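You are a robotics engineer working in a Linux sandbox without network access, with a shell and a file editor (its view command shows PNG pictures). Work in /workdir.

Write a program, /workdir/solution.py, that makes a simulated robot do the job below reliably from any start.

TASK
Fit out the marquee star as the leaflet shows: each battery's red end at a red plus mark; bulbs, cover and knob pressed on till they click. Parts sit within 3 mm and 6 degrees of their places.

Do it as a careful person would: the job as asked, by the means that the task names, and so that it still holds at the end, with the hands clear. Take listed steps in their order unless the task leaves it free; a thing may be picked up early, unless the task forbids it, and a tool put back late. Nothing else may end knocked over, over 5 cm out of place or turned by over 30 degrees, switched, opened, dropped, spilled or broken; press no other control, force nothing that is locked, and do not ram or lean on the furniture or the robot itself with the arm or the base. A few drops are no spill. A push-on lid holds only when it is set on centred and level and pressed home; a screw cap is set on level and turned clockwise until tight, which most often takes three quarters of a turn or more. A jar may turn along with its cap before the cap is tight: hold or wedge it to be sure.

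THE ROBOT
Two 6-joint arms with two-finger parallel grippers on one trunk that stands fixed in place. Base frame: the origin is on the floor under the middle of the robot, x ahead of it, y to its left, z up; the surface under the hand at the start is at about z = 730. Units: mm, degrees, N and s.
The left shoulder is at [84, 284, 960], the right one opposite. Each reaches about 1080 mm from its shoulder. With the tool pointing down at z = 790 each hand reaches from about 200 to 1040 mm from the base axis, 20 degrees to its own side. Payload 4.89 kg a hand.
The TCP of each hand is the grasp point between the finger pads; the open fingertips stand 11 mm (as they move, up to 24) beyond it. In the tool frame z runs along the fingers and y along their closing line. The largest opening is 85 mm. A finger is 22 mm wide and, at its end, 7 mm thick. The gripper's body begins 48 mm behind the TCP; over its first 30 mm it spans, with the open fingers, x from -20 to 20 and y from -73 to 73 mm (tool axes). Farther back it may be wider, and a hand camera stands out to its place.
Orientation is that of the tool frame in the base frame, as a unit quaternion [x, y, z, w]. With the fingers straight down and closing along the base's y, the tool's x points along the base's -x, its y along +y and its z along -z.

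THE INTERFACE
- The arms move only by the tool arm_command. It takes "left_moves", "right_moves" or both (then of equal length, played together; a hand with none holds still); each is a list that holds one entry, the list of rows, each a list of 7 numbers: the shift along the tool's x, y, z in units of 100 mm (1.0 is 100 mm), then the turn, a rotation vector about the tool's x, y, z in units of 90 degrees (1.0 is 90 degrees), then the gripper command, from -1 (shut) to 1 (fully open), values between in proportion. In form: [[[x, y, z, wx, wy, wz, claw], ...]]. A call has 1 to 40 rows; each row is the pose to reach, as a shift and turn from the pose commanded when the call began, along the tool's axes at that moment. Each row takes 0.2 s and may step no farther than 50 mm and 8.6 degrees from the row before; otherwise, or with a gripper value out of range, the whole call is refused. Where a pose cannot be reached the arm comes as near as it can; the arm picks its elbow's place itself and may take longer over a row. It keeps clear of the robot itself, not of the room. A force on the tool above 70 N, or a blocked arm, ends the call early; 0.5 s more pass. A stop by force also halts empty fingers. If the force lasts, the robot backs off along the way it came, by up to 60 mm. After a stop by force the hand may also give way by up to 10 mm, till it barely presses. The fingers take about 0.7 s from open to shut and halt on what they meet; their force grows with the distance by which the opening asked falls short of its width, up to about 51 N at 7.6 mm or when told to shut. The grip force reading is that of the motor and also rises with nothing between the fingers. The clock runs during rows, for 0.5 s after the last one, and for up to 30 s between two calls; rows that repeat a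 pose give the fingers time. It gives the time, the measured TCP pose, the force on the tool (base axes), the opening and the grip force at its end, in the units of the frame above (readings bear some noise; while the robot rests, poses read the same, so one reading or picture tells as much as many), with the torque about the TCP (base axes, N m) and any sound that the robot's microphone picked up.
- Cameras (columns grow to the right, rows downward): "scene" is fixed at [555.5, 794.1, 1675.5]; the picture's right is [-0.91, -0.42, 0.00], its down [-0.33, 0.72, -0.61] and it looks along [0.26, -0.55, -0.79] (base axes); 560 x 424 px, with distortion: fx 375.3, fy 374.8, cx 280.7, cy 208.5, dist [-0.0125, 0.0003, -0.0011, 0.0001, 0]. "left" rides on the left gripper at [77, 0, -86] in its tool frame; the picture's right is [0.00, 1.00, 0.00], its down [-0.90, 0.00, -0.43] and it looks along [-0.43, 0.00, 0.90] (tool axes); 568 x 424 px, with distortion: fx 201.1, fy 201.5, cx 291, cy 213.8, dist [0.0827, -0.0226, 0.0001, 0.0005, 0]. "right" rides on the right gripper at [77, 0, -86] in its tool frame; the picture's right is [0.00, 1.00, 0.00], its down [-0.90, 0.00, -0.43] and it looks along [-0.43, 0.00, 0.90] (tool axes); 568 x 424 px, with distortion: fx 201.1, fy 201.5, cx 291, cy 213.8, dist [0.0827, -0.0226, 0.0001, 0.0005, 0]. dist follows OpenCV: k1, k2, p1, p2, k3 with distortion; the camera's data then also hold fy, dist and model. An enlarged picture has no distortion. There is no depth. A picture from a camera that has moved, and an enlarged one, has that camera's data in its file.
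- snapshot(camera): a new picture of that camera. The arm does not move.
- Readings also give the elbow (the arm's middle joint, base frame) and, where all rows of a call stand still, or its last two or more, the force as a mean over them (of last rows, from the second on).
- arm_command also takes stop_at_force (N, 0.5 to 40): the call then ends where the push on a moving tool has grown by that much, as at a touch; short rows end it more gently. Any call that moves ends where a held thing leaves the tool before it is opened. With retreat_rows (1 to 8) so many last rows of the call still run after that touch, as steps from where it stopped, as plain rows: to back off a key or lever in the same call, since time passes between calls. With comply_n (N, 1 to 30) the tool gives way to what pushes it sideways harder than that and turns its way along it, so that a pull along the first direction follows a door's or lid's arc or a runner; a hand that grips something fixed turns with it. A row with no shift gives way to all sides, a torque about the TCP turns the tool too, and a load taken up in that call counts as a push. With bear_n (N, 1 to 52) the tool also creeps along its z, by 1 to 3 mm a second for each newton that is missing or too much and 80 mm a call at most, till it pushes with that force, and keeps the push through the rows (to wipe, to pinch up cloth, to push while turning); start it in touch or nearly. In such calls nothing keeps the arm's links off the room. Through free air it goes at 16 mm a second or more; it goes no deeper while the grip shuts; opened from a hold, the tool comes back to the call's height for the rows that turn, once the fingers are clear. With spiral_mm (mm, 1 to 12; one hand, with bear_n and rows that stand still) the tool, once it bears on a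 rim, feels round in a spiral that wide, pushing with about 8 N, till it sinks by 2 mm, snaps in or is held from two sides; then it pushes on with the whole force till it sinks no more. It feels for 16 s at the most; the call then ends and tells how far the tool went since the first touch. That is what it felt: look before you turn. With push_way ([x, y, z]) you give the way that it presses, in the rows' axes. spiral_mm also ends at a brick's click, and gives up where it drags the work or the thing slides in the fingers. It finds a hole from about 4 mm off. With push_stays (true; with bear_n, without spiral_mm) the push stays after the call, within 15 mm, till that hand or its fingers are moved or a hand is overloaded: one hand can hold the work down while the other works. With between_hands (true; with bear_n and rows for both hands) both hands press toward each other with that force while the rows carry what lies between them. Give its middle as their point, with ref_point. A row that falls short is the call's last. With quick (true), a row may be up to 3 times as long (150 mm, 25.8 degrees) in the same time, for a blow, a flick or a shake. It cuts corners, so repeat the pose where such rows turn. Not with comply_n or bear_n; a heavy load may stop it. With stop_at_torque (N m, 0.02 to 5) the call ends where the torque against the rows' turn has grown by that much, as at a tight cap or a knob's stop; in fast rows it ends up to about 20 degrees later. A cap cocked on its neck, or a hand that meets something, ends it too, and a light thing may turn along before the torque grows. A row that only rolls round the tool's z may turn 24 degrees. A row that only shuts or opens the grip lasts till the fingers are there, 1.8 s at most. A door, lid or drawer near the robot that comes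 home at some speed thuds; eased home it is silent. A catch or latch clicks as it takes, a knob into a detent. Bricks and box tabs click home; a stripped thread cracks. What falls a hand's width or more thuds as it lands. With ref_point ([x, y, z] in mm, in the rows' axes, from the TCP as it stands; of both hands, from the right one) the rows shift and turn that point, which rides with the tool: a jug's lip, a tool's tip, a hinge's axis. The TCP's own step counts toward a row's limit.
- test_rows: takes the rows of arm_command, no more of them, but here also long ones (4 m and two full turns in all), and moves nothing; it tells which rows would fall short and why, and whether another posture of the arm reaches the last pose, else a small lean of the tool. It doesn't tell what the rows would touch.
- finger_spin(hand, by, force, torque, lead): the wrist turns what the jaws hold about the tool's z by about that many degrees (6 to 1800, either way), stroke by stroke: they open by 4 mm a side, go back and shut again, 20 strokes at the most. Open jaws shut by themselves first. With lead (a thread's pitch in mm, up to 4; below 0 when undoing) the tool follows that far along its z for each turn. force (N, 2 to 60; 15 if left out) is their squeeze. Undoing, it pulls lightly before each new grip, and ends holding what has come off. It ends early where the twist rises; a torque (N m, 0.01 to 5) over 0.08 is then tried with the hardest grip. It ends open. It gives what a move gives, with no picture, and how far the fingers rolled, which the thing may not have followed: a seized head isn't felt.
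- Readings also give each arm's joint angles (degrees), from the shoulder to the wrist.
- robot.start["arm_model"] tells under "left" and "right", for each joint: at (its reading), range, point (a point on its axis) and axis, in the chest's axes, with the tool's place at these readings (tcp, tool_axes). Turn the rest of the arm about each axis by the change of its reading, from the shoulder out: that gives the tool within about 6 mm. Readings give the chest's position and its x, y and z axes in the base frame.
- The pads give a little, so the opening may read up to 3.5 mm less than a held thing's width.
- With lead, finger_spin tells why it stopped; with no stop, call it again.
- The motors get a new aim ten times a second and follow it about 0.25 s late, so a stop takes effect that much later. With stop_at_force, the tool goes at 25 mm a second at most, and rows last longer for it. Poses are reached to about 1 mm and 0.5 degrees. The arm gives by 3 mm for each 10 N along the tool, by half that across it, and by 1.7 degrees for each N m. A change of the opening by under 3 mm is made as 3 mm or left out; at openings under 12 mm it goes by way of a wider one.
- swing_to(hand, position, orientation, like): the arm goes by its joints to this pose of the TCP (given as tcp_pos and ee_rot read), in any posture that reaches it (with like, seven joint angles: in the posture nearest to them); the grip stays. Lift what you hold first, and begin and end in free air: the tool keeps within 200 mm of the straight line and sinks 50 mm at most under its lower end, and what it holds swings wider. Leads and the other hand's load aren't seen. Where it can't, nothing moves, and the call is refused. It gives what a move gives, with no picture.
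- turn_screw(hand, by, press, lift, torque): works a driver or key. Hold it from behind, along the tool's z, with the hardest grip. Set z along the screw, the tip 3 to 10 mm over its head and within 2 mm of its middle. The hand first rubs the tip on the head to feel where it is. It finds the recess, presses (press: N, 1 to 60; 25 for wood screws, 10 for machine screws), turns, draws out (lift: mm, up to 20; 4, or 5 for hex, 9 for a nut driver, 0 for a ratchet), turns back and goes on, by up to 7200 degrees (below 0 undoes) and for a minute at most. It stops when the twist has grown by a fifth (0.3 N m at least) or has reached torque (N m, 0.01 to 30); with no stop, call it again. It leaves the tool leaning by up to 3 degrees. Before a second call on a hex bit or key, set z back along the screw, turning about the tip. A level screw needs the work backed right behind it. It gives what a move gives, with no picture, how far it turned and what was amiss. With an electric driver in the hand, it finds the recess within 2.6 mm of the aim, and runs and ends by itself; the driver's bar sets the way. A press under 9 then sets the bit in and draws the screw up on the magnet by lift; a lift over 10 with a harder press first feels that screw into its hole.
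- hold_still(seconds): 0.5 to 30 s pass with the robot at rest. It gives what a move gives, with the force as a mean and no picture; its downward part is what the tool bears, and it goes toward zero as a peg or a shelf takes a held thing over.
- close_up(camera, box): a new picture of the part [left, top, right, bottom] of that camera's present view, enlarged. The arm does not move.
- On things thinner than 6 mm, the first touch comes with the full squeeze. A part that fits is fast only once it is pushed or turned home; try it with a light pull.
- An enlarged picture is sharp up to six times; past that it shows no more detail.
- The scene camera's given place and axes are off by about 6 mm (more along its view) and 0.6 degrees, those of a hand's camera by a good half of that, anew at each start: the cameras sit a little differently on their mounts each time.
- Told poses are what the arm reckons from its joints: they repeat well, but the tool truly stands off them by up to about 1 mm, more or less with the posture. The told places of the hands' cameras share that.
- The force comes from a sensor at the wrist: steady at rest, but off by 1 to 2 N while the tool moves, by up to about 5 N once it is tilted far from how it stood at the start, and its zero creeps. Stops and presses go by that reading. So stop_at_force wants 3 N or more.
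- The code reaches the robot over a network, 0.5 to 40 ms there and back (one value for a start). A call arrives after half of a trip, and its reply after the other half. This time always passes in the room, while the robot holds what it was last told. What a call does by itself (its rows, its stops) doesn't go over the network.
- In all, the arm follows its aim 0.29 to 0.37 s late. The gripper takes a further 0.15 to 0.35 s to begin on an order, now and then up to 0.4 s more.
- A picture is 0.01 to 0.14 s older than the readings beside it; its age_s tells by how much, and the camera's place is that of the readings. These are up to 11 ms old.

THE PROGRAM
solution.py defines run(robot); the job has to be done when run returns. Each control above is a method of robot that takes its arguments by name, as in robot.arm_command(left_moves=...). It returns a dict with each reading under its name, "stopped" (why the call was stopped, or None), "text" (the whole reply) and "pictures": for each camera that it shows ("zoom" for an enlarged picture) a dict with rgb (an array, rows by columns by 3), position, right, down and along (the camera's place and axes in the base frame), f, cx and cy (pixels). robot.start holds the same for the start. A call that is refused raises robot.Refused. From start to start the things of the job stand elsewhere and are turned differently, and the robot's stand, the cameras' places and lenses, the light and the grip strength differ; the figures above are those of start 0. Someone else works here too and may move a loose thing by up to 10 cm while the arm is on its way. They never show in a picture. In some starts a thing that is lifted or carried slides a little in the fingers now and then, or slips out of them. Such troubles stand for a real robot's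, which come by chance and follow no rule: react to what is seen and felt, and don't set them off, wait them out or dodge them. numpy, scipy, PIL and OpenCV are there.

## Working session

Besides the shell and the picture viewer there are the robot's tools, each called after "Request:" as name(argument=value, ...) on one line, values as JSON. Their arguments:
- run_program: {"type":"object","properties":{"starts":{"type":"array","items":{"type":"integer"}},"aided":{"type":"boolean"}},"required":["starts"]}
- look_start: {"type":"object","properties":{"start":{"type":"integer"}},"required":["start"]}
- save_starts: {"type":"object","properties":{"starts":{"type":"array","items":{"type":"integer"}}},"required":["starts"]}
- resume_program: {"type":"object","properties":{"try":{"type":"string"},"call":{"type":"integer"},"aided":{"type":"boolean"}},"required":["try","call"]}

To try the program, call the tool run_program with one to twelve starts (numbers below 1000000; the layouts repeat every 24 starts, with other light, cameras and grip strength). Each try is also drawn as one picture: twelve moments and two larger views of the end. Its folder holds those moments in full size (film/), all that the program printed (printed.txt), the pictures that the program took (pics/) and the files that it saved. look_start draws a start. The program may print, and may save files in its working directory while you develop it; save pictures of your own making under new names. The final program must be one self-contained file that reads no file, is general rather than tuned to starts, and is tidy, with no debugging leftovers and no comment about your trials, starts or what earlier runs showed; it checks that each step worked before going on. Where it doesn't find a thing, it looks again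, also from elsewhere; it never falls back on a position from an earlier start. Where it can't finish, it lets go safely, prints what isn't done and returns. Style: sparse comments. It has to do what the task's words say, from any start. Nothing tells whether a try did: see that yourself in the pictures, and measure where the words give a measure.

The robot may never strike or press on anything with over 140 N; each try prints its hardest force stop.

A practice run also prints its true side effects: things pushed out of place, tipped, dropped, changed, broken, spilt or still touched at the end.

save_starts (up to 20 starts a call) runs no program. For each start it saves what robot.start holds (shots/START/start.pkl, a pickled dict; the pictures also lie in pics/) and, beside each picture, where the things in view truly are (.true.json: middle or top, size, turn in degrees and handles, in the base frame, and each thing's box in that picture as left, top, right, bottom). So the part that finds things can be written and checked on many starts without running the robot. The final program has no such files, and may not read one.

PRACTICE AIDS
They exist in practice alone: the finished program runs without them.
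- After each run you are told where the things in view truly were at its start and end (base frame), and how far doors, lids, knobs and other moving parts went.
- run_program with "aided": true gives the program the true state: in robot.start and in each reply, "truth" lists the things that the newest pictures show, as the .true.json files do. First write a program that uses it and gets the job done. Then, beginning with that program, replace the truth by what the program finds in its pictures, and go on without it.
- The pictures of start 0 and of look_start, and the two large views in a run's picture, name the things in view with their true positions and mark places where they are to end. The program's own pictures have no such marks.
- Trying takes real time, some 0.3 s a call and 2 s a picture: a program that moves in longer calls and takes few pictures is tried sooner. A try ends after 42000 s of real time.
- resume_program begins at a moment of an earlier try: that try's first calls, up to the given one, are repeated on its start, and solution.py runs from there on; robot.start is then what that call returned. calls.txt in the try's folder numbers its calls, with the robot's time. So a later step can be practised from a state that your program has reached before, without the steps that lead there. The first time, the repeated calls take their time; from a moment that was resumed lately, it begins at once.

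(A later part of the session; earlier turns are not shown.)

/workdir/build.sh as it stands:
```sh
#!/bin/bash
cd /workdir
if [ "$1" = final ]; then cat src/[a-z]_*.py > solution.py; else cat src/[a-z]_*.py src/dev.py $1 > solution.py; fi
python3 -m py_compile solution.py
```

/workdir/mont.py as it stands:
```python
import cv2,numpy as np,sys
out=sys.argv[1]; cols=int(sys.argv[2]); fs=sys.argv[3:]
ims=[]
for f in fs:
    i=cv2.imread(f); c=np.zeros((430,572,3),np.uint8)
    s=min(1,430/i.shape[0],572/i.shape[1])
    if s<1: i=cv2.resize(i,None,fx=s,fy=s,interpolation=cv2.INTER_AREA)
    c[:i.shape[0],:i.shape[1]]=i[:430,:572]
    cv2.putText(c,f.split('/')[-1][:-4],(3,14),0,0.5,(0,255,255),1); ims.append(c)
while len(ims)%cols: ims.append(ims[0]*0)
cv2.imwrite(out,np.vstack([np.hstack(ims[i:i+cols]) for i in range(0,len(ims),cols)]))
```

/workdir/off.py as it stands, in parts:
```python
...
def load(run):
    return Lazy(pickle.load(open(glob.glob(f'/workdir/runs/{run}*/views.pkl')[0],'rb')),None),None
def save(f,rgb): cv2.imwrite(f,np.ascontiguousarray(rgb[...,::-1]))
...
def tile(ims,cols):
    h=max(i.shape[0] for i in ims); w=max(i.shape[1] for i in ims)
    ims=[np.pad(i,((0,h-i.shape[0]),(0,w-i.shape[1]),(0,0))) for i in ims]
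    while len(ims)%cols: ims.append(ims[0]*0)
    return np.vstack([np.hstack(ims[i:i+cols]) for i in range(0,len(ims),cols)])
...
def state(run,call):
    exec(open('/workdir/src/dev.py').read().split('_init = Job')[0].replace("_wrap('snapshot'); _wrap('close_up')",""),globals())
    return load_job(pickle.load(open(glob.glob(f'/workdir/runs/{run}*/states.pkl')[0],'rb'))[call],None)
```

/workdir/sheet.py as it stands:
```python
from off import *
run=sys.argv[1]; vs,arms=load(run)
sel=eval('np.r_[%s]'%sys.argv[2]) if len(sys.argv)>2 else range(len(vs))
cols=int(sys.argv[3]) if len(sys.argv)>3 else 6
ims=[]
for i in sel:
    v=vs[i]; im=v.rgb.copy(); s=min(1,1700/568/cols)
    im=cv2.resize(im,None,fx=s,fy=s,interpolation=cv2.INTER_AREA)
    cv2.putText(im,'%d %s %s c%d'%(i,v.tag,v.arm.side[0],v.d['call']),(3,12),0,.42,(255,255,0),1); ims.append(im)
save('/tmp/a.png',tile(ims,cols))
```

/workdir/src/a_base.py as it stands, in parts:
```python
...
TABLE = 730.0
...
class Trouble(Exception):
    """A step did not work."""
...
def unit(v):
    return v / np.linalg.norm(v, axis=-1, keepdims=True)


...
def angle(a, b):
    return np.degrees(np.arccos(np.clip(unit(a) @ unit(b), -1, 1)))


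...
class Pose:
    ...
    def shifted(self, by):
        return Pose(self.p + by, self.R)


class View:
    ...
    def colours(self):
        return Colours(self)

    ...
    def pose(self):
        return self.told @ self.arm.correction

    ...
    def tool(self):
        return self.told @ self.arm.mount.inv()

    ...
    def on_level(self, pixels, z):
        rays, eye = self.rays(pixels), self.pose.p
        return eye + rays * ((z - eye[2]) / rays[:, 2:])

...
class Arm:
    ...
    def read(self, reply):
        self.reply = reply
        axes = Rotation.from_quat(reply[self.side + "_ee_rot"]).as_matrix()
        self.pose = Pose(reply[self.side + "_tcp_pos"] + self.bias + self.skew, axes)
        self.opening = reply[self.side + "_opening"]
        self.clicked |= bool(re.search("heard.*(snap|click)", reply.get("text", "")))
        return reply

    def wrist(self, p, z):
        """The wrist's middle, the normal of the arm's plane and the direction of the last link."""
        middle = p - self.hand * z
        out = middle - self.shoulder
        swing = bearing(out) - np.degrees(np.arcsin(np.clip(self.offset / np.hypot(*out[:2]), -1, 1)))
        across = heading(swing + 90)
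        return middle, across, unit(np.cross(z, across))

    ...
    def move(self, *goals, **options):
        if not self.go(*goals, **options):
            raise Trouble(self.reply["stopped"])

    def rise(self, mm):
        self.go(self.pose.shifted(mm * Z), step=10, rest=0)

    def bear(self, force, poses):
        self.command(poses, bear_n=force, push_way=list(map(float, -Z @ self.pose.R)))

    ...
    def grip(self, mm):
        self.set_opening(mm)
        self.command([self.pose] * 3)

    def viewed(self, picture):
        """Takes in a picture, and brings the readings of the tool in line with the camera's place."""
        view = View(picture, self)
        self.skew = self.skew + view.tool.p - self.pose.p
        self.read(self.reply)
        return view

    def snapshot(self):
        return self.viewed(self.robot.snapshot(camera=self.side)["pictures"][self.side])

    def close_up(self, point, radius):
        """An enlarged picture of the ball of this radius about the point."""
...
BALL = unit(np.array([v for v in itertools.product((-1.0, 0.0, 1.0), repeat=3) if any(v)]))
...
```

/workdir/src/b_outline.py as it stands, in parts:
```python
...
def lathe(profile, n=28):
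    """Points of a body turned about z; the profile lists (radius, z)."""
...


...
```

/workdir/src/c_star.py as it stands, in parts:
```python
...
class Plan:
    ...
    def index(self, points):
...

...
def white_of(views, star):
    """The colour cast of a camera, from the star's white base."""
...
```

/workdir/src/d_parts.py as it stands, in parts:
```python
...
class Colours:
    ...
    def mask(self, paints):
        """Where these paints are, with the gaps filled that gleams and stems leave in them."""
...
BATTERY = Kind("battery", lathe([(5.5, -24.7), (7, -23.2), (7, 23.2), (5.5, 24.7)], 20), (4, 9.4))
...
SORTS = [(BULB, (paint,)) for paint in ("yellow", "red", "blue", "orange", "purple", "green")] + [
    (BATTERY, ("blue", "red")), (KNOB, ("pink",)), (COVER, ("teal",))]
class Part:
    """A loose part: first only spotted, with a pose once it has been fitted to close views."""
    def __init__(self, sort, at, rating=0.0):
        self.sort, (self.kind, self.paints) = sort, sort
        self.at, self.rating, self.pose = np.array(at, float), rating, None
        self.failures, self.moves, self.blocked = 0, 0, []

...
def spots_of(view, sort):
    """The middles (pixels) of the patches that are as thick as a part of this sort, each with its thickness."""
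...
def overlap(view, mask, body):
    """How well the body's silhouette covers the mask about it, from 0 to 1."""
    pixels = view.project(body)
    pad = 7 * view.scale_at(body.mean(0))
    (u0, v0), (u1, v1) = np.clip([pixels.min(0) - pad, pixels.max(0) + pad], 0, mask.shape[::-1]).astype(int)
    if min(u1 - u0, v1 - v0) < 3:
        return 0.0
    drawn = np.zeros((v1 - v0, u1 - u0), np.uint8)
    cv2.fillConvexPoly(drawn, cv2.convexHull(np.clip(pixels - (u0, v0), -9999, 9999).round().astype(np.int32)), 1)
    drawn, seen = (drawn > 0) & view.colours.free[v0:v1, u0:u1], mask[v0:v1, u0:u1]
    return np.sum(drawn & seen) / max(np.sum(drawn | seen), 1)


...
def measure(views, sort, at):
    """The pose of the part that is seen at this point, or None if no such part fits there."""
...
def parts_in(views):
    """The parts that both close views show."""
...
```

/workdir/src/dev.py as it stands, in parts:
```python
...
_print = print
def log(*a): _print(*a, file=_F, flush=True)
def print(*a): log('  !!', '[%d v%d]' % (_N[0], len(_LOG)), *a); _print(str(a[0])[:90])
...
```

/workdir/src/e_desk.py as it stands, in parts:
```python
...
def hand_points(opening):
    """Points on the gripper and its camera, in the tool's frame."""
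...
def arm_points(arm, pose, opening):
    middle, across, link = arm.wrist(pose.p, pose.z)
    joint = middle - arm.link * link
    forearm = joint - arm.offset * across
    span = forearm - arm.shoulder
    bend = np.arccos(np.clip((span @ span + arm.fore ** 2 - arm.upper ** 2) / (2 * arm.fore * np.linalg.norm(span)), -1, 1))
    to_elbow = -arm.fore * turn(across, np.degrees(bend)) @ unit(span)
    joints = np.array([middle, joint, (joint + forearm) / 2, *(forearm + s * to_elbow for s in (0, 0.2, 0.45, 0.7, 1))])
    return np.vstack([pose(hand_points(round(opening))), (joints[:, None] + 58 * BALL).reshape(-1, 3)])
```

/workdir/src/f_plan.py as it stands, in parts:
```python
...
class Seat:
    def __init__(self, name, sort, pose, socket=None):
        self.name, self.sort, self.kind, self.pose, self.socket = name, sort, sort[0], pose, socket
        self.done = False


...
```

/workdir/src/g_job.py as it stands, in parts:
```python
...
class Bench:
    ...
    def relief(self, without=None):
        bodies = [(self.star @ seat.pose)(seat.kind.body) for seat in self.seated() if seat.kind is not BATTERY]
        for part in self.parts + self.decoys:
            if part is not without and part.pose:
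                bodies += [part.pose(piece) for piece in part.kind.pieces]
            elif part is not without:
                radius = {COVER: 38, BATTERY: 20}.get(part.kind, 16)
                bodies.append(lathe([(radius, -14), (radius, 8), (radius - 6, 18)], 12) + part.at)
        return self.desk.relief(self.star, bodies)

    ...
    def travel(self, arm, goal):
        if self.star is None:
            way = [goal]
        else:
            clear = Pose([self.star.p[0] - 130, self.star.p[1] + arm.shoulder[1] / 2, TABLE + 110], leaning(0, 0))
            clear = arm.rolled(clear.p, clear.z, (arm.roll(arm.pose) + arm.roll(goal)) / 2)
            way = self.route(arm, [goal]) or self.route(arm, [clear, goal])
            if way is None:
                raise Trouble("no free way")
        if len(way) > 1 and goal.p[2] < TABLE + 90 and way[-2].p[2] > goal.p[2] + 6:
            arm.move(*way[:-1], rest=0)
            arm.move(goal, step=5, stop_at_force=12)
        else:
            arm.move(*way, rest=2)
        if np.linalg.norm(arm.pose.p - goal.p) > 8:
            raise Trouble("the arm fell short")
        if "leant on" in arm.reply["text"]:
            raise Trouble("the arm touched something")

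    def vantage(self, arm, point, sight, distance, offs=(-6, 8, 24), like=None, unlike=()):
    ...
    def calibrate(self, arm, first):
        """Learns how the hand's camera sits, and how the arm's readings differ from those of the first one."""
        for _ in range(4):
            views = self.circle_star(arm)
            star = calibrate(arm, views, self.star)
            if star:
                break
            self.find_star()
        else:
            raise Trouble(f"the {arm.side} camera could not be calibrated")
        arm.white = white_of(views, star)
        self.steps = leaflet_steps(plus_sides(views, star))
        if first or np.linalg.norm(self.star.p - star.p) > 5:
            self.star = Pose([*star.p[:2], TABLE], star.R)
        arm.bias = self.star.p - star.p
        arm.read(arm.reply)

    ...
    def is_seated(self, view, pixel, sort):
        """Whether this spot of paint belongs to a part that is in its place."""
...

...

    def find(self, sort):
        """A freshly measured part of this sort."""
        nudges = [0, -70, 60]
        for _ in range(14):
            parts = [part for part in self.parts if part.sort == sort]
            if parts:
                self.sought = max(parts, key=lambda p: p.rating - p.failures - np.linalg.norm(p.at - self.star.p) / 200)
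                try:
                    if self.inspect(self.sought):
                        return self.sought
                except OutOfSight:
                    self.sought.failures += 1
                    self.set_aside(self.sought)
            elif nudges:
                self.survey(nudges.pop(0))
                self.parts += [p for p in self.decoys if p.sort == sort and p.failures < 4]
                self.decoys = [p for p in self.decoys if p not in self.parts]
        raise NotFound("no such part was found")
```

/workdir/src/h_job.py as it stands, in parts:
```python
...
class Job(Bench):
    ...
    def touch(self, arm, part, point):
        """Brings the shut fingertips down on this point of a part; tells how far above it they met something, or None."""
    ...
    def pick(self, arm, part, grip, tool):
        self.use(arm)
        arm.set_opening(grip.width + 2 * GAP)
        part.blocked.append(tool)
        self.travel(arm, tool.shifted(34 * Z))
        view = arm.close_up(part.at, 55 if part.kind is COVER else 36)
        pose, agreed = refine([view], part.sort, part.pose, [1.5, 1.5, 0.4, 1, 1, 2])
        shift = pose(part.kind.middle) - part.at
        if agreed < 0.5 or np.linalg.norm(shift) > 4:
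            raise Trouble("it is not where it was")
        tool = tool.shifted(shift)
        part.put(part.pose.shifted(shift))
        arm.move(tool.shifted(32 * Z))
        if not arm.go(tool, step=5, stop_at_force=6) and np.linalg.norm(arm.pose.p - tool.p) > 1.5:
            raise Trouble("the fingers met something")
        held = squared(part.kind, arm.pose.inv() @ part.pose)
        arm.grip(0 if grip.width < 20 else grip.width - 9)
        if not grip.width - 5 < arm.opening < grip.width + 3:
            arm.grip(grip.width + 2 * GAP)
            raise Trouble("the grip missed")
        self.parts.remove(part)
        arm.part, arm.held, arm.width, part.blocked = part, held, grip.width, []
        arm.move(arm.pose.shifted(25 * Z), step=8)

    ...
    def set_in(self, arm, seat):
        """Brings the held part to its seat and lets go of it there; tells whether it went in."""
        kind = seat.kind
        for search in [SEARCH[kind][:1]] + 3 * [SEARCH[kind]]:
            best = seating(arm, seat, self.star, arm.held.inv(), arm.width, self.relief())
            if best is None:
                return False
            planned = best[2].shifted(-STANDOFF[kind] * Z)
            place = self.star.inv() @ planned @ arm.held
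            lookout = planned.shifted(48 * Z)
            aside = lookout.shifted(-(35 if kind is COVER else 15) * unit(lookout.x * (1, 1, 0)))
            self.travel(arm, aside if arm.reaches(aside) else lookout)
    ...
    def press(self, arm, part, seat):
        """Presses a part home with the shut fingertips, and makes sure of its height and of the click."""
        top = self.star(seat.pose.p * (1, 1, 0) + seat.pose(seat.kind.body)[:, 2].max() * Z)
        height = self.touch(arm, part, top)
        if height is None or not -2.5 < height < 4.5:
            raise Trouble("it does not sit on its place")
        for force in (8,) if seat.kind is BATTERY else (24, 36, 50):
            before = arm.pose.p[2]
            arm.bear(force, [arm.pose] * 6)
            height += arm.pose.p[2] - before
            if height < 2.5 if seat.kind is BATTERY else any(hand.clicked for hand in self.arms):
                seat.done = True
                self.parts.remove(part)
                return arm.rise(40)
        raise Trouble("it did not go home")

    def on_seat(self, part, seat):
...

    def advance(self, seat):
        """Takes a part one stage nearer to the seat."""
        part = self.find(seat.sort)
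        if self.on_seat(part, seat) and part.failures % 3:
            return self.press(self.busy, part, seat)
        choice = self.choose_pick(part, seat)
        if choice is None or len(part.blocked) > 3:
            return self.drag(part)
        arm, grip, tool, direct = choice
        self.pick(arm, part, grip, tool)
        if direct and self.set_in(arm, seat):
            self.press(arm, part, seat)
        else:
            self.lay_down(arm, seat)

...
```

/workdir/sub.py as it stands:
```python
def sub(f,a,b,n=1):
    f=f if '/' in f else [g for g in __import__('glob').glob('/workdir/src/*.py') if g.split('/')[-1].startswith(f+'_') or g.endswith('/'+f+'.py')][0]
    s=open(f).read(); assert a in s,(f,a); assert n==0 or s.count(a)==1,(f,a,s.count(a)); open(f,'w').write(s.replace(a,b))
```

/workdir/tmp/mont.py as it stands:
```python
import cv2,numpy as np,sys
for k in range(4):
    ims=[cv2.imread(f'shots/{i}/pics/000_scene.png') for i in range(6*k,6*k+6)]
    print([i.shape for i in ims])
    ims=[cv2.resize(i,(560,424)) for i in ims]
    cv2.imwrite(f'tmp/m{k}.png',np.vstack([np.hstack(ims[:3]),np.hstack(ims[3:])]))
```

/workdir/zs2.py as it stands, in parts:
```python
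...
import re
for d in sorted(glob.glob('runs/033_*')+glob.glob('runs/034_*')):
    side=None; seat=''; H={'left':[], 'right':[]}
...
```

```bash
cd /workdir && ls exp; cat exp/hull.py | head -40; grep -n "cover \[call" -A3 runs/034_start29/log.txt | cut -c1-160; python3 - <<'E'
import pickle,numpy as np
st=pickle.load(open('/workdir/shots/5/start.pkl','rb'))
m=st['arm_model']['left']
for k,v in m.items(): print(k,np.round(v,2).tolist() if not isinstance(v,str) else v)
E
```

```text
a.py
b.py
body.py
chair.py
hull.py
leaf.py
pull.py
touch.py
def run(robot):
    np.set_printoptions(precision=1, suppress=True)
    arm = Arm(robot, "left")
    arm.set_opening(36)
    def wrench():
        r = robot.hold_still(seconds=0.6); arm.read(r)
        return np.array(r["left_wrist_force"]), np.array(r["left_ft_torque"])
    at = np.array([800.0, 545, 900])
    n = len(hand_points(36))
    for tilt, spin in ((62,180),(68,180),(75,180),(85,180),(75,150),(75,120),(75,90),(85,90),(65,90),(55,90),(75,210),(75,270)):
        best = None
        for way in range(-150, -40, 10):
            R = leaning(way, tilt) @ turn(Z, spin)
            low = (hand_points(36) @ R.T)[:, 2].min()
            model = Pose([*at[:2], TABLE - low], R)
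            if arm.reaches(model) and arm.reaches(Pose(at, R)) and abs(R[:, 2] @ arm.wrist(model.p, model.z)[1]) < 0.9:
                h = arm_points(arm, model, 36)[n:, 2].min() - TABLE
                if best is None or h > best[0]: best = (h, way, model)
        if best is None or best[0] < 0:
            print(tilt, spin, 'skip', best and best[0]); continue
        h, way, model = best; pose = Pose(at, model.R)
        try:
            arm.move(pose)
            arm.move(model.shifted(35 * Z), step=20, rest=2)
            F0, T0 = wrench()
            hit = not arm.go(model.shifted(-6 * Z), step=2, stop_at_force=4)
            z = arm.pose.p[2]
            arm.go(arm.pose.shifted(-4 * Z), step=1)
            F, T = wrench(); F -= F0; T -= T0
            r0 = np.cross(F, T) / (F @ F) * 1000
            r = r0 + F / F[2] * (TABLE - arm.pose.p[2] - r0[2])
            print(tilt, spin, way, round(h), hit, 'above model %.1f' % (z - model.p[2]), 'tcp %.1f' % (z - TABLE), 'F', F, 'contact', r @ arm.pose.R)
            arm.move(pose, step=20)
        except Exception as e:
            print(tilt, spin, repr(e)[:100])
540:== cover [call 615, view 137]
541-    [616] t=1168 inspect ['hardest press of base, trunk or arm so far: 37 N']
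542-    [618] t=1170 inspect ['hardest press of base, trunk or arm so far: 37 N']
543-  choose_pick v139 [654. 304. 748.] [-0.01  0.01  1.  ] ('left', True, array([ 0.01, -0.01, -1.  ]), np.float64(-7.3), np.float64(17.0))
at [-7.82, 21.98, 0.0, 88.17, 110.17, 90.0, -7.82]
range [[-170.0, 170.0], [-95.0, 112.0], [0.0, 0.0], [2.0, 164.0], [-66.0, 273.0], [-170.0, 170.0], [-175.0, 175.0]]
point [[60.0, 420.0, 0.0], [78.8, 283.3, 0.0], [78.8, 283.3, 0.0], [218.6, 434.7, 394.1], [583.1, 484.8, 259.0], [600.4, 358.9, 259.0], [699.5, 372.6, 159.1]]
axis [[0.0, 0.0, -1.0], [-0.14, 0.99, 0.0], [0.0, 0.0, 0.0], [-0.14, 0.99, 0.0], [0.14, -0.99, 0.0], [0.99, 0.14, 0.0], [-0.0, -0.0, 1.0]]Traceback (most recent call last):
  File "<stdin>", line 4, in <module>
    return _wrapfunc(a, 'round', decimals=decimals, out=out)
    return _wrapit(obj, method, *args, **kwds)
    result = getattr(arr, method)(*args, **kwds)
numpy._core._exceptions._UFuncOutputCastingError: Cannot cast ufunc 'multiply' output from dtype('float64') to dtype('bool') with casting rule 'same_kind'
```

```bash
cd /workdir && cat > exp/lean.py <<'E'
def run(robot):
    np.set_printoptions(precision=1, suppress=True)
    s = robot.start
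    _print([k for k in s], s.get('left_joint angles'), s['left_elbow'], s['left_tcp_pos'], s['left_ee_rot'])
    r = robot.close_up(camera='scene', box=[200, 60, 480, 272])
    cv2.imwrite('z0.png', np.asarray(r['pictures']['zoom']['rgb'])[..., ::-1])
    r = robot.snapshot(camera='scene')
    cv2.imwrite('z1.png', np.asarray(r['pictures']['scene']['rgb'])[..., ::-1])
    r = robot.snapshot(camera='right')
    cv2.imwrite('z2.png', np.asarray(r['pictures']['right']['rgb'])[..., ::-1])
E
./build.sh exp/lean.py
```

```text
(no output)
```

Request:
resume_program(try="034_start29", call=114, aided=true)

```text
start 29: the program ran to its end; ended at 210 s after 3 calls; force stops 0; side effects: star bulb10 is still touched; star cover is still touched; picture: runs/035_start29/film.png
truly, at the start (base frame, mm): marquee star middle [793.0, 101.0, 747.0], turned -91.0 degrees; star battery middle [683.0, -136.0, 750.0], turned -95.0 degrees; star battery middle [675.0, -240.0, 750.0], turned -95.0 degrees; marquee bulb middle [760.0, -337.0, 753.0], turned 172.0 degrees; marquee bulb middle [785.0, 485.0, 758.0], turned -90.0 degrees; marquee bulb middle [770.0, -133.0, 758.0], turned -95.0 degrees; marquee bulb middle [896.0, 466.0, 753.0], turned 115.0 degrees; marquee bulb middle [858.0, -104.0, 753.0], turned 49.0 degrees; marquee bulb middle [741.0, 347.0, 753.0], turned 111.0 degrees; marquee bulb middle [718.0, -220.0, 753.0], turned -149.0 degrees; marquee bulb middle [803.0, 531.0, 753.0], turned 157.0 degrees; marquee bulb middle [894.0, -274.0, 753.0], turned -40.0 degrees; marquee bulb middle [722.0, 408.0, 753.0], turned -101.0 degrees; marquee bulb middle [860.0, 284.0, 753.0], turned -71.0 degrees; battery cover middle [648.0, 304.0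, 748.0], turned 154.0 degrees; dimmer knob middle [741.0, 493.0, 748.0], turned -1.0 degrees
truly, at the end (base frame, mm): marquee star middle [793.0, 101.0, 747.0], turned -91.0 degrees; star battery middle [683.0, -136.0, 750.0], turned -95.0 degrees; star battery middle [675.0, -240.0, 750.0], turned -95.0 degrees; marquee bulb middle [805.0, 101.0, 761.0], turned 90.0 degrees; marquee bulb middle [787.0, 485.0, 758.0], turned -90.0 degrees; marquee bulb middle [770.0, -133.0, 758.0], turned -95.0 degrees; marquee bulb middle [898.0, 466.0, 753.0], turned 116.0 degrees; marquee bulb middle [858.0, -104.0, 753.0], turned 49.0 degrees; marquee bulb middle [744.0, 347.0, 753.0], turned 111.0 degrees; marquee bulb middle [855.0, 100.0, 761.0], turned 106.0 degrees; marquee bulb middle [805.0, 531.0, 753.0], turned 157.0 degrees; marquee bulb middle [894.0, -274.0, 753.0], turned -40.0 degrees; marquee bulb middle [725.0, 407.0, 753.0], turned -100.0 degrees; marquee bulb middle [864.0, 286.0, 754.0], turned -72.0 degrees; battery cover middle [648.0, 304.0, 755.0], turned 154.0 degrees; dimmer knob middle [743.0, 492.0, 748.0], turned -1.0 degrees
['stopped', 'text', 't', 'left_tcp_pos', 'left_ee_rot', 'left_wrist_force', 'left_mean force', 'left_ft_torque', 'left_opening', 'left_gripper_force', 'left_joint angles', 'left_elbow', 'right_tcp_pos', 'right_ee_rot', 'right_wrist_force', 'right_mean force', 'right_ft_torque', 'right_opening', 'right_gripper_force', 'right_joint angles', 'right_elbow', "left joints allow a turn about the tool's z of", 'the left forearm leant on something, up to 33 N', 'chest position', 'chest axes', 'hardest press of base, trunk or arm so far', 'truth', 'pictures', 'arm_model'] [6.9, 61.1, 0.0, 91.5, 207.3, 111.2, -165.2] [429.0, 368.1,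 1164.9] [842.5, 277.5, 768.9] [0.865, 0.144, 0.474, -0.075]
```

```bash
cd /workdir && python3 mont.py /tmp/a.png 2 runs/035_start29/z0.png runs/035_start29/z1.png runs/035_start29/z2.png 2>&1 | tail -2
```

```text
(no output)
```

View /tmp/a.png

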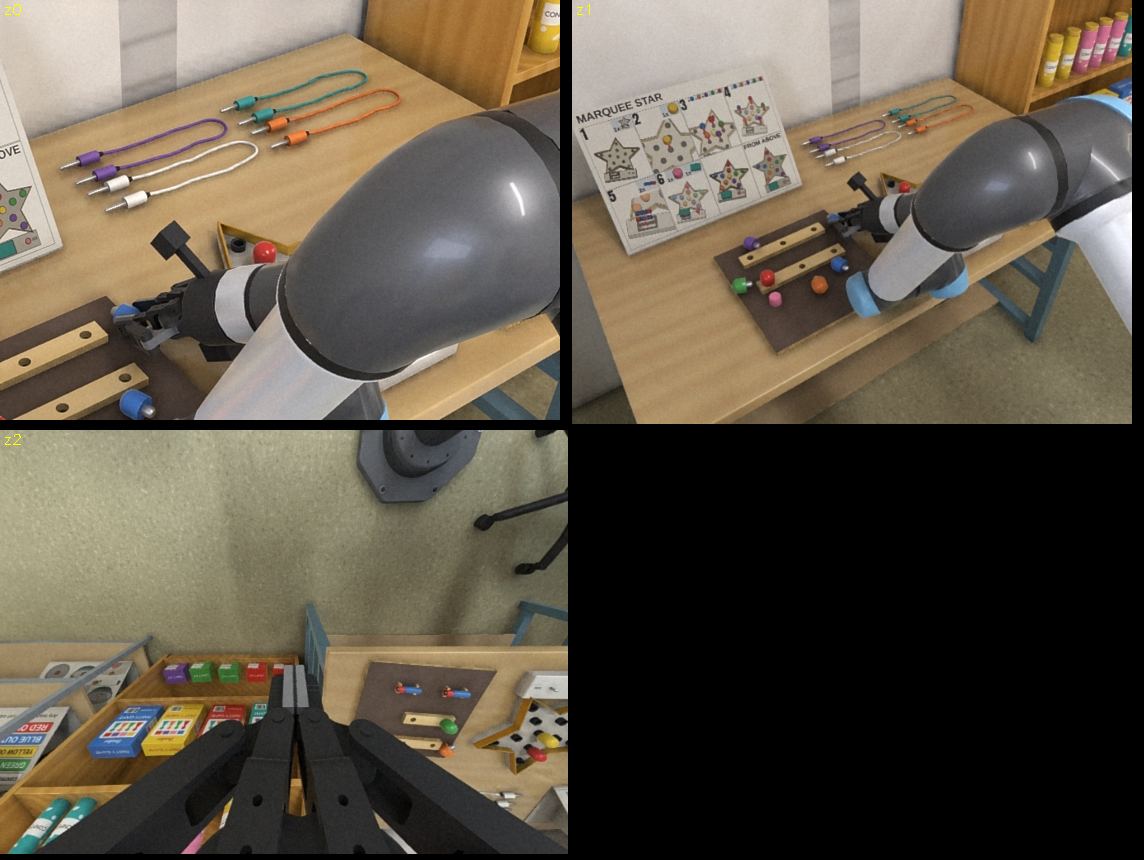

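```bash
cd /workdir
./py sheet.py 034_start20 '186:198' 4
```

```text
(no output)
```

View /tmp/a.png

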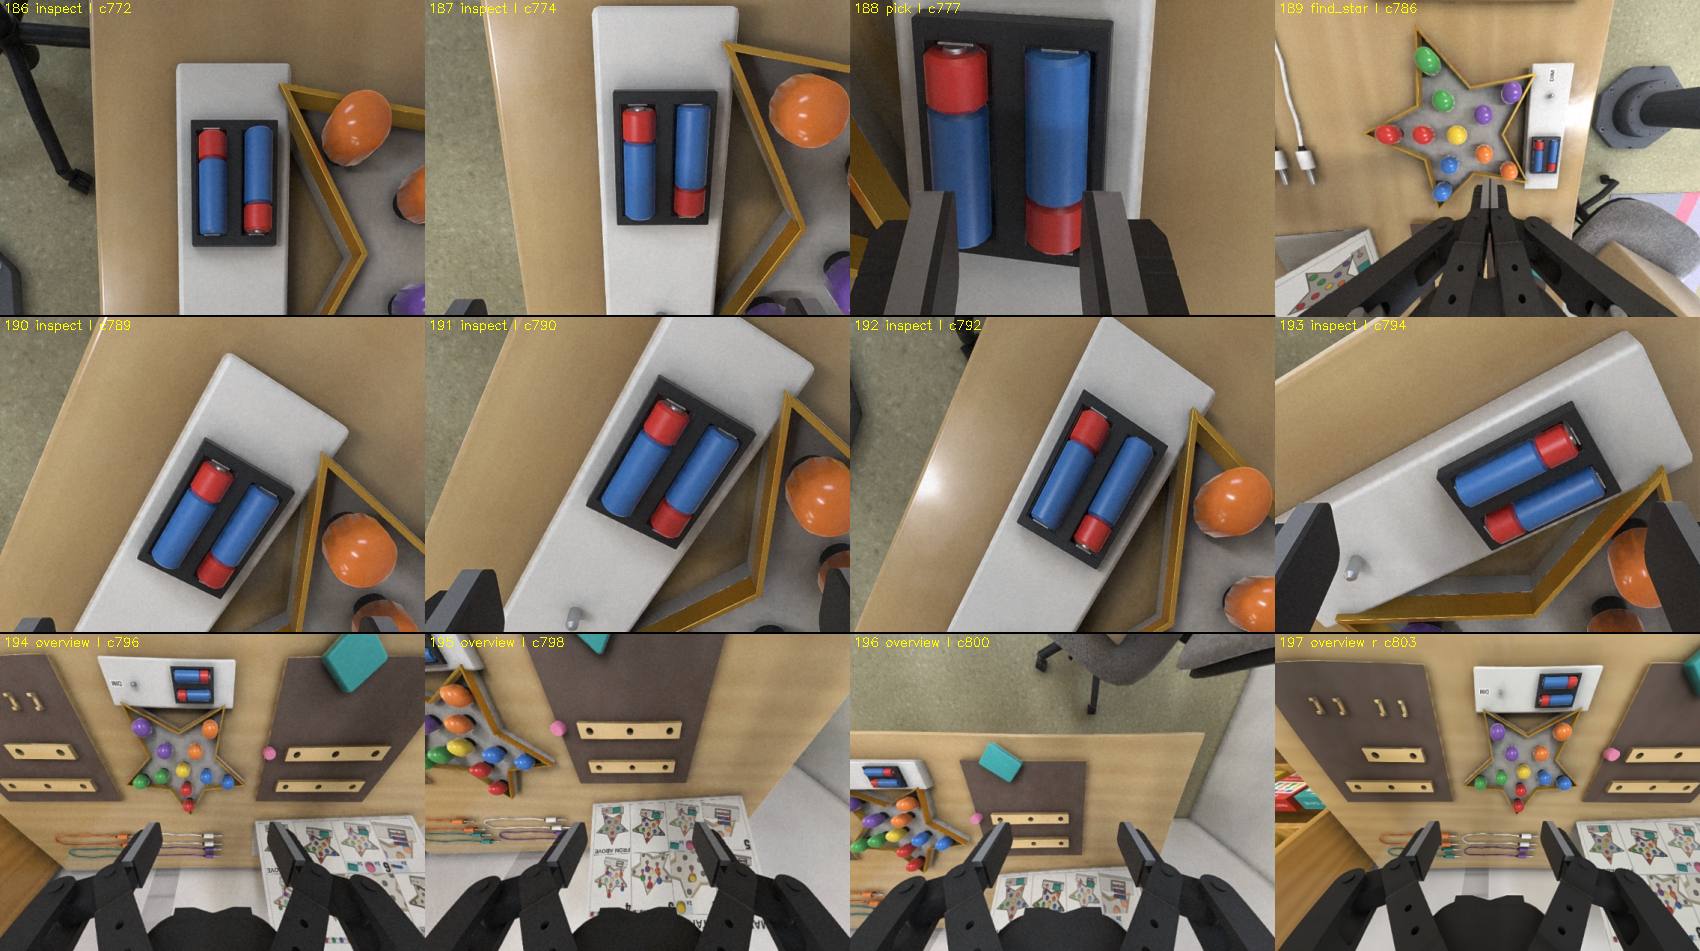

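```bash
cd /workdir && cat > e1.py <<'E'
from off import *
V,_=load('034_start20')
S=pickle.load(open('runs/034_start20/states.pkl','rb')); print(sorted(S)[-6:])
j=state('034_start20',[k for k in sorted(S) if k<789][-1])
sort=SORTS[6]
ims=[]
for i in (186,187,190,191,192,193,194):
    v=V[i]
    sp=spots_of(v,sort)
    print(i,[(v.on_level(uv,759)[0].round(),round(t,1),j.is_seated(v,uv,sort)) for uv,t in sp])
    im=v.rgb.copy(); m=v.colours.mask(('blue',)); im[m]=im[m]//2+np.array([0,120,0],np.uint8); ims.append(cv2.resize(im,None,fx=.5,fy=.5))
save('/tmp/a.png',tile(ims,4))
for pair in ((191,192),(191,193),(186,187)):
    vs=[V[i] for i in pair]
    ps=[p for p in parts_in(vs) if p.kind is BATTERY]
    print(pair,[(p.at, (lambda q:q and (q.p,q.z))(measure(vs,sort,p.at))) for p in ps])
E
./py e1.py; grep -n -B6 -A3 "no free way" runs/034_start20/log.txt | cut -c1-200
```

```text
[717, 730, 743, 768, 786, 836]
186 [(array([783.,  95., 759.]), np.float64(7.3), True), (array([760.,  79., 759.]), np.float64(8.2), False)]
187 [(array([783.,  93., 759.]), np.float64(7.6), True), (array([760.,  78., 759.]), np.float64(8.3), False)]
190 [(array([782.,  93., 759.]), np.float64(7.5), True), (array([760.,  78., 759.]), np.float64(8.1), False)]
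191 [(array([782.,  93., 759.]), np.float64(7.5), True), (array([760.,  78., 759.]), np.float64(8.1), False)]
192 [(array([782.,  95., 759.]), np.float64(7.4), True), (array([760.,  80., 759.]), np.float64(8.3), False)]
193 [(array([761.,  78., 759.]), np.float64(7.8), False), (array([783.,  93., 759.]), np.float64(7.4), True)]
194 [(array([1166.,  679.,  759.]), np.float64(5.7), False)]
(191, 192) [(array([781.82,  93.89, 761.55]), None), (array([760.09,  79.17, 762.07]), None)]
(191, 193) [(array([782.08,  93.08, 759.94]), None), (array([760.03,  78.13, 760.12]), None)]
(186, 187) [(array([782.63,  93.89, 760.9 ]), (array([783.34,  85.94, 759.18]), array([-0., -1., -0.]))), (array([759.93,  78.31, 760.9 ]), (array([760.23,  84.56, 758.89]), array([-0.  ,  1.  , -0.01])))]
133-    [335] lay_down [-0.1  0.3 23.3] F[-0.1 -0.5 -0.6] 
134-  check_hold v81 [-0.2 -0.   0.2  0.   0.7  0. ] 100.0 28.0
135-    [337] lay_down [ 0.5 -0.3  6.3] F[-0.7 -0.7 -0.5] 
136-    [338] lay_down [ 0.1 -0.1  0.3] F[-0.6 -0.8  0. ] 
137-  choose_pick v83 [792. 412. 753.] [ 0.16  0.99 -0.01] ('left', True, array([-0.13, -0.82, -0.56]), np.float64(-6.3), np.float64(6.0))
138-  pick ? KeyError('shift')
139:  !! [344 v83] outer red bulb: no free way
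140-  sight_star v84 True [ 1.2 -3.4 -0.5 -0. ] 79.9 [911.2   50.56 729.46] -0.1227944180246454
141-  choose_pick v86 [792. 412. 753.] [ 0.18  0.98 -0.02] ('left', False, array([-0.  , -0.02, -1.  ]), np.float64(-2.3), np.float64(17.0))
142-    [353] pick [-0.2  0.3 33.7] F[ 0.3 -0.6 -0.1] 
--
227-    [550] lay_down [-0.  -0.3 24. ] F[0.9 0.2 0.6] 
228-  check_hold v128 [-0.1 -0.1  0.   0.   0.3  0. ] 100.0 28.0
229-    [552] lay_down [-0.3  0.2  6.5] F[0.7 0.  0. ] 
230-    [553] lay_down [-0.2  0.1 -0.1] F[1.3 0.2 0.7] 
231-  choose_pick v130 [807. 396. 753.] [ 0.16  0.99 -0.02] ('left', True, array([-0.15, -0.9 , -0.41]), np.float64(-4.6), np.float64(5.0))
232-  pick ? KeyError('shift')
233:  !! [559 v130] outer green bulb: no free way
234-  sight_star v131 True [ 1.2 -3.8 -0.6  0. ] 82.7 [911.16  50.23 729.43] -0.1184217255250528
235-  choose_pick v133 [807. 396. 753.] [ 0.18  0.98 -0.01] ('left', False, array([-0.  , -0.01, -1.  ]), np.float64(-2.3), np.float64(17.0))
236-    [568] pick [-0.   0.2 33.6] F[ 0.5 -0.3  0.2] 
```

```bash
cd /workdir && cat > e1.py <<'E'
from off import *
import re
rows=[]
for d in sorted(glob.glob('runs/033_*')+glob.glob('runs/034_*')):
    S=pickle.load(open(d+'/states.pkl','rb')); j=state(d[5:],sorted(S)[0])
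    for l in open(d+'/log.txt'):
        m=re.search(r"choose_pick v\d+ \[(.*?)\] \[(.*?)\] \('(left|right)', (True|False), array\(\[(.*?)\]",l)
        if not m: continue
        at=np.array(m[1].split(),float); z=unit(np.array(m[5].split(','),float)); a=j.arms[m[3]=='right']
        p=at-19*z
        middle,across,link=a.wrist(p,z); joint=middle-a.link*link; fore=joint-a.offset*across
        g=lambda q: (TABLE+9*j.desk.boards[j.desk.index(q)]) if j.desk.top[j.desk.index(q)] else 0
        rows.append((min(fore[2]-g(fore),joint[2]-g(joint)),fore[2],angle(z,-Z),d[5:],m[4]))
rows.sort()
print(len(rows)); 
for r in rows[:22]: print(np.round(r[:3]),*r[3:])
print(np.histogram([r[1] for r in rows],[700,790,800,810,820,830,840,860,900,1200]))
E
./py e1.py
```

```text
417
[ 85. 815.  57.] 034_start29 True
[ 90. 820.  57.] 033_start15 True
[ 92. 822.  56.] 033_start11 True
[ 92. 822.  56.] 033_start11 True
[ 97. 827.  56.] 034_start22 True
[ 98. 837.  49.] 034_start34 False
[105. 844.  57.] 034_start23 True
[105. 844.  57.] 034_start34 True
[107. 846.  57.] 034_start34 True
[108. 838.  55.] 034_start20 True
[110. 849.  54.] 033_start14 True
[111. 850.  48.] 033_start13 False
[111. 841.  57.] 034_start23 True
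[112. 851.  55.] 034_start21 True
[113. 843.  57.] 033_start17 True
[116. 846.  52.] 033_start12 True
[116. 846.  55.] 033_start13 True
[116. 855.  56.] 034_start34 True
[120. 859.  55.] 033_start13 True
[121. 851.  57.] 033_start13 True
[123. 853.  55.] 034_start20 True
[125. 864.  54.] 033_start18 True
(array([  0,   1,   0,   2,   4,   4,  22,  22, 362]), array([ 700,  790,  800,  810,  820,  830,  840,  860,  900, 1200]))
```

```bash
cd /workdir && cat > /tmp/e.py <<'E'
from sub import sub
sub('a', '''        self.skew = self.skew + view.tool.p - self.pose.p
        self.read(self.reply)
        return view
''', '''        view.skew = self.skew = self.skew + view.tool.p - self.pose.p
        self.read(self.reply)
        return view

    def fit_mount(self, views):
        """Takes the part of the skew that turns with the tool into the camera's place on the hand."""
        rows = [np.hstack([view.tool.R, np.eye(3)]) for view in views] + [np.diag([0.1, 0.1, 0.1, 0.3, 0.3, 1.5])]
        skews = [view.skew for view in views] + [np.zeros(6)]
        self.mount = self.mount.shifted(np.linalg.lstsq(np.vstack(rows), np.concatenate(skews), rcond=None)[0][:3])
''')
sub('a', '''            raise Trouble(self.reply["stopped"])
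''', '''            raise Trouble(self.reply["stopped"])
        self.check_free()

    def check_free(self):
        if "leant on" in self.reply["text"]:
            raise Trouble("the arm touched something")
''')
sub('g', '''        if "leant on" in arm.reply["text"]:
            raise Trouble("the arm touched something")
''', '')
sub('g', '''        arm.white = white_of(views, star)
''', '''        arm.fit_mount(views)
        arm.white = white_of(views, star)
''')
sub('g', 'COVER: 38, BATTERY', 'COVER: 46, BATTERY')
sub('h', '''            raise Trouble("the fingers met something")
''', '''            raise Trouble("the fingers met something")
        arm.check_free()
''')
sub('e', '''    return np.vstack([pose(hand_points(round(opening))), (joints[:, None] + 58 * BALL).reshape(-1, 3)])
''', '''    housing = np.linspace(joint, forearm - 0.03 * to_elbow, 4)[:, None] + lathe([(12, -76), (28, -71), (43, -61), (54, -45)], 12)
    return np.vstack([pose(hand_points(round(opening))), *(joints[:, None] + 58 * BALL), *housing])
''')
sub('d', '''        self.failures, self.moves, self.blocked = 0, 0, []''', '''        self.failures, self.moves, self.presses, self.blocked = 0, 0, 0, []''')
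sub('h', '''        if self.on_seat(part, seat) and part.failures % 3:
''', '''        if self.on_seat(part, seat) and part.presses < 3:
''')
sub('h', '''        arm.part, arm.held, arm.width, part.blocked = part, held, grip.width, []
''', '''        arm.part, arm.held, arm.width = part, held, grip.width
        part.presses, part.blocked = 0, []
''')
sub('h', '''        height = self.touch(arm, part, top)
''', '''        part.presses += 1
        height = self.touch(arm, part, top)
''')
sub('d', '''    drawn = np.zeros((v1 - v0, u1 - u0), np.uint8)
    cv2.fillConvexPoly(drawn, cv2.convexHull(np.clip(pixels - (u0, v0), -9999, 9999).round().astype(np.int32)), 1)
    drawn, seen = (drawn > 0) & view.colours.free[v0:v1, u0:u1], mask[v0:v1, u0:u1]
''', '''    hull = cv2.convexHull(np.clip(pixels - (u0, v0), -9999, 9999).round().astype(np.int32))
    zones = cv2.polylines(np.zeros((v1 - v0, u1 - u0), np.uint8), [hull], True, 1, int(2 * pad) + 1)
    cv2.fillConvexPoly(zones, hull, 2)
    drawn, seen = (zones == 2) & view.colours.free[v0:v1, u0:u1], (zones > 0) & mask[v0:v1, u0:u1]
''')
sub('g', '''    def find(self, sort):
        """A freshly measured part of this sort."""
        nudges = [0, -70, 60]
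        for _ in range(14):
''', '''    def find(self, seat):
        """A freshly measured part for this seat."""
        sort, nudges = seat.sort, [0, -70, 60]
        for _ in range(16):
''')
sub('g', '''                self.decoys = [p for p in self.decoys if p not in self.parts]
''', '''                self.decoys = [p for p in self.decoys if p not in self.parts]
                if seat.tried and not any(p.sort == sort for p in self.parts):
                    self.parts.append(Part(sort, (self.star @ seat.pose)(seat.kind.middle)))
''')
sub('h', 'self.find(seat.sort)', 'self.find(seat)')
sub('f', '        self.done = False\n', '        self.tried = self.done = False\n')
sub('h', '''        kind = seat.kind
        for search in''', '''        kind, seat.tried = seat.kind, True
        for search in''')
E
cp -r src src_034; PYTHONPATH=. python3 /tmp/e.py && cat > e1.py <<'E'
from off import *
V,_=load('034_start20')
sort=SORTS[6]
for pair in ((191,192),(191,193),(186,187)):
    vs=[V[i] for i in pair]
    ps=[p for p in parts_in(vs) if p.kind is BATTERY]
    print(pair,[(p.at, (lambda q:q and (q.p,q.z))(measure(vs,sort,p.at))) for p in ps])
E
./py e1.py; cat bench.sh; time bash bench.sh 2>&1 | tail -12
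```

```text
(191, 192) [(array([781.82,  93.89, 761.55]), (array([782.86,  86.12, 759.24]), array([ 0.01, -1.  ,  0.  ]))), (array([760.09,  79.17, 762.07]), (array([760.65,  85.13, 759.36]), array([ 0.  ,  1.  , -0.01])))]
(191, 193) [(array([782.08,  93.08, 759.94]), (array([782.68,  86.11, 759.59]), array([ 0.01, -1.  , -0.  ]))), (array([760.03,  78.13, 760.12]), (array([760.57,  85.  , 759.3 ]), array([ 0.,  1., -0.])))]
(186, 187) [(array([782.63,  93.89, 760.9 ]), (array([783.34,  85.94, 759.18]), array([-0., -1., -0.]))), (array([759.93,  78.31, 760.9 ]), (array([760.23,  84.56, 758.89]), array([-0.  ,  1.  , -0.01])))]
./py bench.py 024_start1 024_start2 024_start3 024_start5 019_start0 > /tmp/b1.txt 2>&1 &
./py bench.py 024_start6 024_start7 024_start9 024_start10 019_start4 019_start8 > /tmp/b2.txt 2>&1; wait
cat /tmp/b1.txt /tmp/b2.txt | python3 -c "
import sys,re,numpy as np
A=[];B=[];T=[]
for l in sys.stdin:
    m=re.search(r'ang ([\d.]+) yaw ([-\d.]+).* ([\d.]+)s',l)
    if not m or float(m[1])>3 or abs(float(m[2]))>3: print(l.strip())
    if m: A.append(float(m[1])); B.append(abs(float(m[2]))); T.append(float(m[3]))
print(len(A),np.percentile(A,[50,75,90,95]),np.percentile(B,[50,75,90,95]),np.mean(T))"
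024_start2 26 red [846.0, 489.0, 758.0] 0 ang 3.7 yaw 0.0 d [0.9 0.  0.9] 0.9s
024_start2 82 blue [847.0, 414.0, 758.0] 0 ang 3.4 yaw 0.0 d [ 1.   0.4 -0. ] 0.9s
024_start5 80 red [785.0, 485.0, 758.0] 0 ang 5.1 yaw 0.0 d [0.9 1.2 0.1] 0.8s
024_start6 54 green [760.0, -208.0, 758.0] 0 ang 4.4 yaw 0.0 d [0.3 1.5 0.3] 0.9s
024_start6 79 orange [866.0, -198.0, 753.0] 97 ang 9.8 yaw 0.0 d [-0.4  1.7 -0.1] 0.4s
024_start9 26 red [837.0, -226.0, 754.0] 99 ang 16.9 yaw 0.0 d [ 0.2  1.  -0.9] 0.4s
019_start4 81 orange [746.0, 424.0, 753.0] 90 ang 4.5 yaw -0.7 d [-1.3 -0.3 -0. ] 0.8s
112 [0.9   1.6   2.4   3.535] [0.4   0.9   1.4   1.545] 0.41428571428571426
real	1m0.518s
user	1m41.617s
sys	0m0.445s
```

```bash
cd /workdir && mv src src_new && cp -r src_034 src && bash bench.sh 2>&1 | tail -12; rm -r src; mv src_new src; cat bench.py
```

```text
024_start2 26 red [846.0, 489.0, 758.0] 0 ang 3.7 yaw 0.0 d [0.9 0.  0.9] 1.0s
024_start2 82 blue [847.0, 414.0, 758.0] 0 ang 3.4 yaw 0.0 d [ 1.   0.4 -0. ] 1.0s
024_start5 80 red [785.0, 485.0, 758.0] 0 ang 5.1 yaw 0.0 d [0.9 1.2 0.1] 0.8s
024_start6 54 green [760.0, -208.0, 758.0] 0 ang 4.4 yaw 0.0 d [0.3 1.5 0.3] 1.0s
024_start6 79 orange [866.0, -198.0, 753.0] 97 ang 9.8 yaw 0.0 d [-0.4  1.7 -0.1] 0.4s
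024_start9 26 red [837.0, -226.0, 754.0] 99 ang 16.9 yaw 0.0 d [ 0.2  1.  -0.9] 0.4s
019_start4 81 orange [746.0, 424.0, 753.0] 90 ang 4.5 yaw -0.7 d [-1.3 -0.3 -0. ] 0.9s
112 [0.9   1.6   2.4   3.535] [0.4   0.9   1.4   1.545] 0.4401785714285714
from off import *
import time,os
def truth(s):
    f=glob.glob(f'/workdir/shots/{s%24}/**/*scene*.true.json',recursive=True)[0]
    return json.load(open(f))['things']
def cases(runs):
    for run in runs:
        s=int(run.split('start')[1]); vs,_=load(run); T=truth(s)
        for i in range(len(vs)-1):
            a,b=vs.ds[i],vs.ds[i+1]
            if a['tag']==b['tag']=='inspect' and b['call']-a['call']>1 and (i+2==len(vs) or vs.ds[i+2]['tag']!='inspect'):
                yield run,i,vs[i:i+2],T
if __name__=='__main__':
  for run,i,views,T in cases(sys.argv[1:]):
    for part in parts_in(views):
        if part.kind is not BULB: continue
        if not all(v.shows(v.project(part.at+17*BALL)).all() for v in views): continue
        t=min((t for t in T if t['name']=='marquee bulb'),key=lambda t:np.linalg.norm(np.array(t['centre'])-part.at))
        if np.linalg.norm(np.array(t['centre'])-part.at)>9: continue
        t0=time.time(); pose=measure(views,part.sort,part.at); dt=time.time()-t0
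        ax=turn(Z,t['yaw']-90)@turn(Y,t['tilt'])@Z
        if pose is None: print(run,i,part.paints,'NONE',t['centre'],t['tilt']); continue
        print(run,i,part.paints[0],t['centre'],t['tilt'],'ang %.1f'%abs(angle(pose.z,Z)-t['tilt']),'yaw %.1f'%(wrap(bearing(pose.z)-t['yaw']-90,180) if t['tilt']==90 else 0),'d',np.round(pose([0,0,8])-t['centre'],1),'%.1fs'%dt,flush=True)
```

```bash
cd /workdir && cat > /tmp/e.py <<'E'
from sub import sub
sub('h', 'not -2.5 < height < 4.5', 'not -3.5 < height < 4.5')
E
PYTHONPATH=. python3 /tmp/e.py; ./build.sh
```

```text
(no output)
```

Request:
save_starts(starts=[100,101,102,103,104,105,106,107,108,109,110,111,112,113,114,115,116,117,118,119])

```text
shots/100: start.pkl, pics/000_scene.true.json, pics/000_right.true.json, pics/000_left.true.json
shots/101: start.pkl, pics/000_scene.true.json, pics/000_right.true.json, pics/000_left.true.json
shots/102: start.pkl, pics/000_scene.true.json, pics/000_right.true.json, pics/000_left.true.json
shots/103: start.pkl, pics/000_scene.true.json, pics/000_right.true.json, pics/000_left.true.json
shots/104: start.pkl, pics/000_scene.true.json, pics/000_right.true.json, pics/000_left.true.json
shots/105: start.pkl, pics/000_scene.true.json, pics/000_right.true.json, pics/000_left.true.json
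shots/106: start.pkl, pics/000_scene.true.json, pics/000_right.true.json, pics/000_left.true.json
shots/107: start.pkl, pics/000_scene.true.json, pics/000_right.true.json, pics/000_left.true.json
shots/108: start.pkl, pics/000_scene.true.json, pics/000_right.true.json, pics/000_left.true.json
shots/109: start.pkl, pics/000_scene.true.json, pics/000_right.true.json, pics/000_left.true.json
shots/110: start.pkl, pics/000_scene.true.json, pics/000_right.true.json, pics/000_left.true.json
shots/111: start.pkl, pics/000_scene.true.json, pics/000_right.true.json, pics/000_left.true.json
shots/112: start.pkl, pics/000_scene.true.json, pics/000_right.true.json, pics/000_left.true.json
shots/113: start.pkl, pics/000_scene.true.json, pics/000_right.true.json, pics/000_left.true.json
shots/114: start.pkl, pics/000_scene.true.json, pics/000_right.true.json, pics/000_left.true.json
shots/115: start.pkl, pics/000_scene.true.json, pics/000_right.true.json, pics/000_left.true.json
shots/116: start.pkl, pics/000_scene.true.json, pics/000_right.true.json, pics/000_left.true.json
shots/117: start.pkl, pics/000_scene.true.json, pics/000_right.true.json, pics/000_left.true.json
shots/118: start.pkl, pics/000_scene.true.json, pics/000_right.true.json, pics/000_left.true.json
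shots/119: start.pkl, pics/000_scene.true.json, pics/000_right.true.json, pics/000_left.true.json
```

Request:
save_starts(starts=[120,121,122,123,124,125,126,127,128,129,130,131,132,133,134,135,136,137,138,139])

```text
shots/120: start.pkl, pics/000_scene.true.json, pics/000_right.true.json, pics/000_left.true.json
shots/121: start.pkl, pics/000_scene.true.json, pics/000_right.true.json, pics/000_left.true.json
shots/122: start.pkl, pics/000_scene.true.json, pics/000_right.true.json, pics/000_left.true.json
shots/123: start.pkl, pics/000_scene.true.json, pics/000_right.true.json, pics/000_left.true.json
shots/124: start.pkl, pics/000_scene.true.json, pics/000_right.true.json, pics/000_left.true.json
shots/125: start.pkl, pics/000_scene.true.json, pics/000_right.true.json, pics/000_left.true.json
shots/126: start.pkl, pics/000_scene.true.json, pics/000_right.true.json, pics/000_left.true.json
shots/127: start.pkl, pics/000_scene.true.json, pics/000_right.true.json, pics/000_left.true.json
shots/128: start.pkl, pics/000_scene.true.json, pics/000_right.true.json, pics/000_left.true.json
shots/129: start.pkl, pics/000_scene.true.json, pics/000_right.true.json, pics/000_left.true.json
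shots/130: start.pkl, pics/000_scene.true.json, pics/000_right.true.json, pics/000_left.true.json
shots/131: start.pkl, pics/000_scene.true.json, pics/000_right.true.json, pics/000_left.true.json
shots/132: start.pkl, pics/000_scene.true.json, pics/000_right.true.json, pics/000_left.true.json
shots/133: start.pkl, pics/000_scene.true.json, pics/000_right.true.json, pics/000_left.true.json
shots/134: start.pkl, pics/000_scene.true.json, pics/000_right.true.json, pics/000_left.true.json
shots/135: start.pkl, pics/000_scene.true.json, pics/000_right.true.json, pics/000_left.true.json
shots/136: start.pkl, pics/000_scene.true.json, pics/000_right.true.json, pics/000_left.true.json
shots/137: start.pkl, pics/000_scene.true.json, pics/000_right.true.json, pics/000_left.true.json
shots/138: start.pkl, pics/000_scene.true.json, pics/000_right.true.json, pics/000_left.true.json
shots/139: start.pkl, pics/000_scene.true.json, pics/000_right.true.json, pics/000_left.true.json
```

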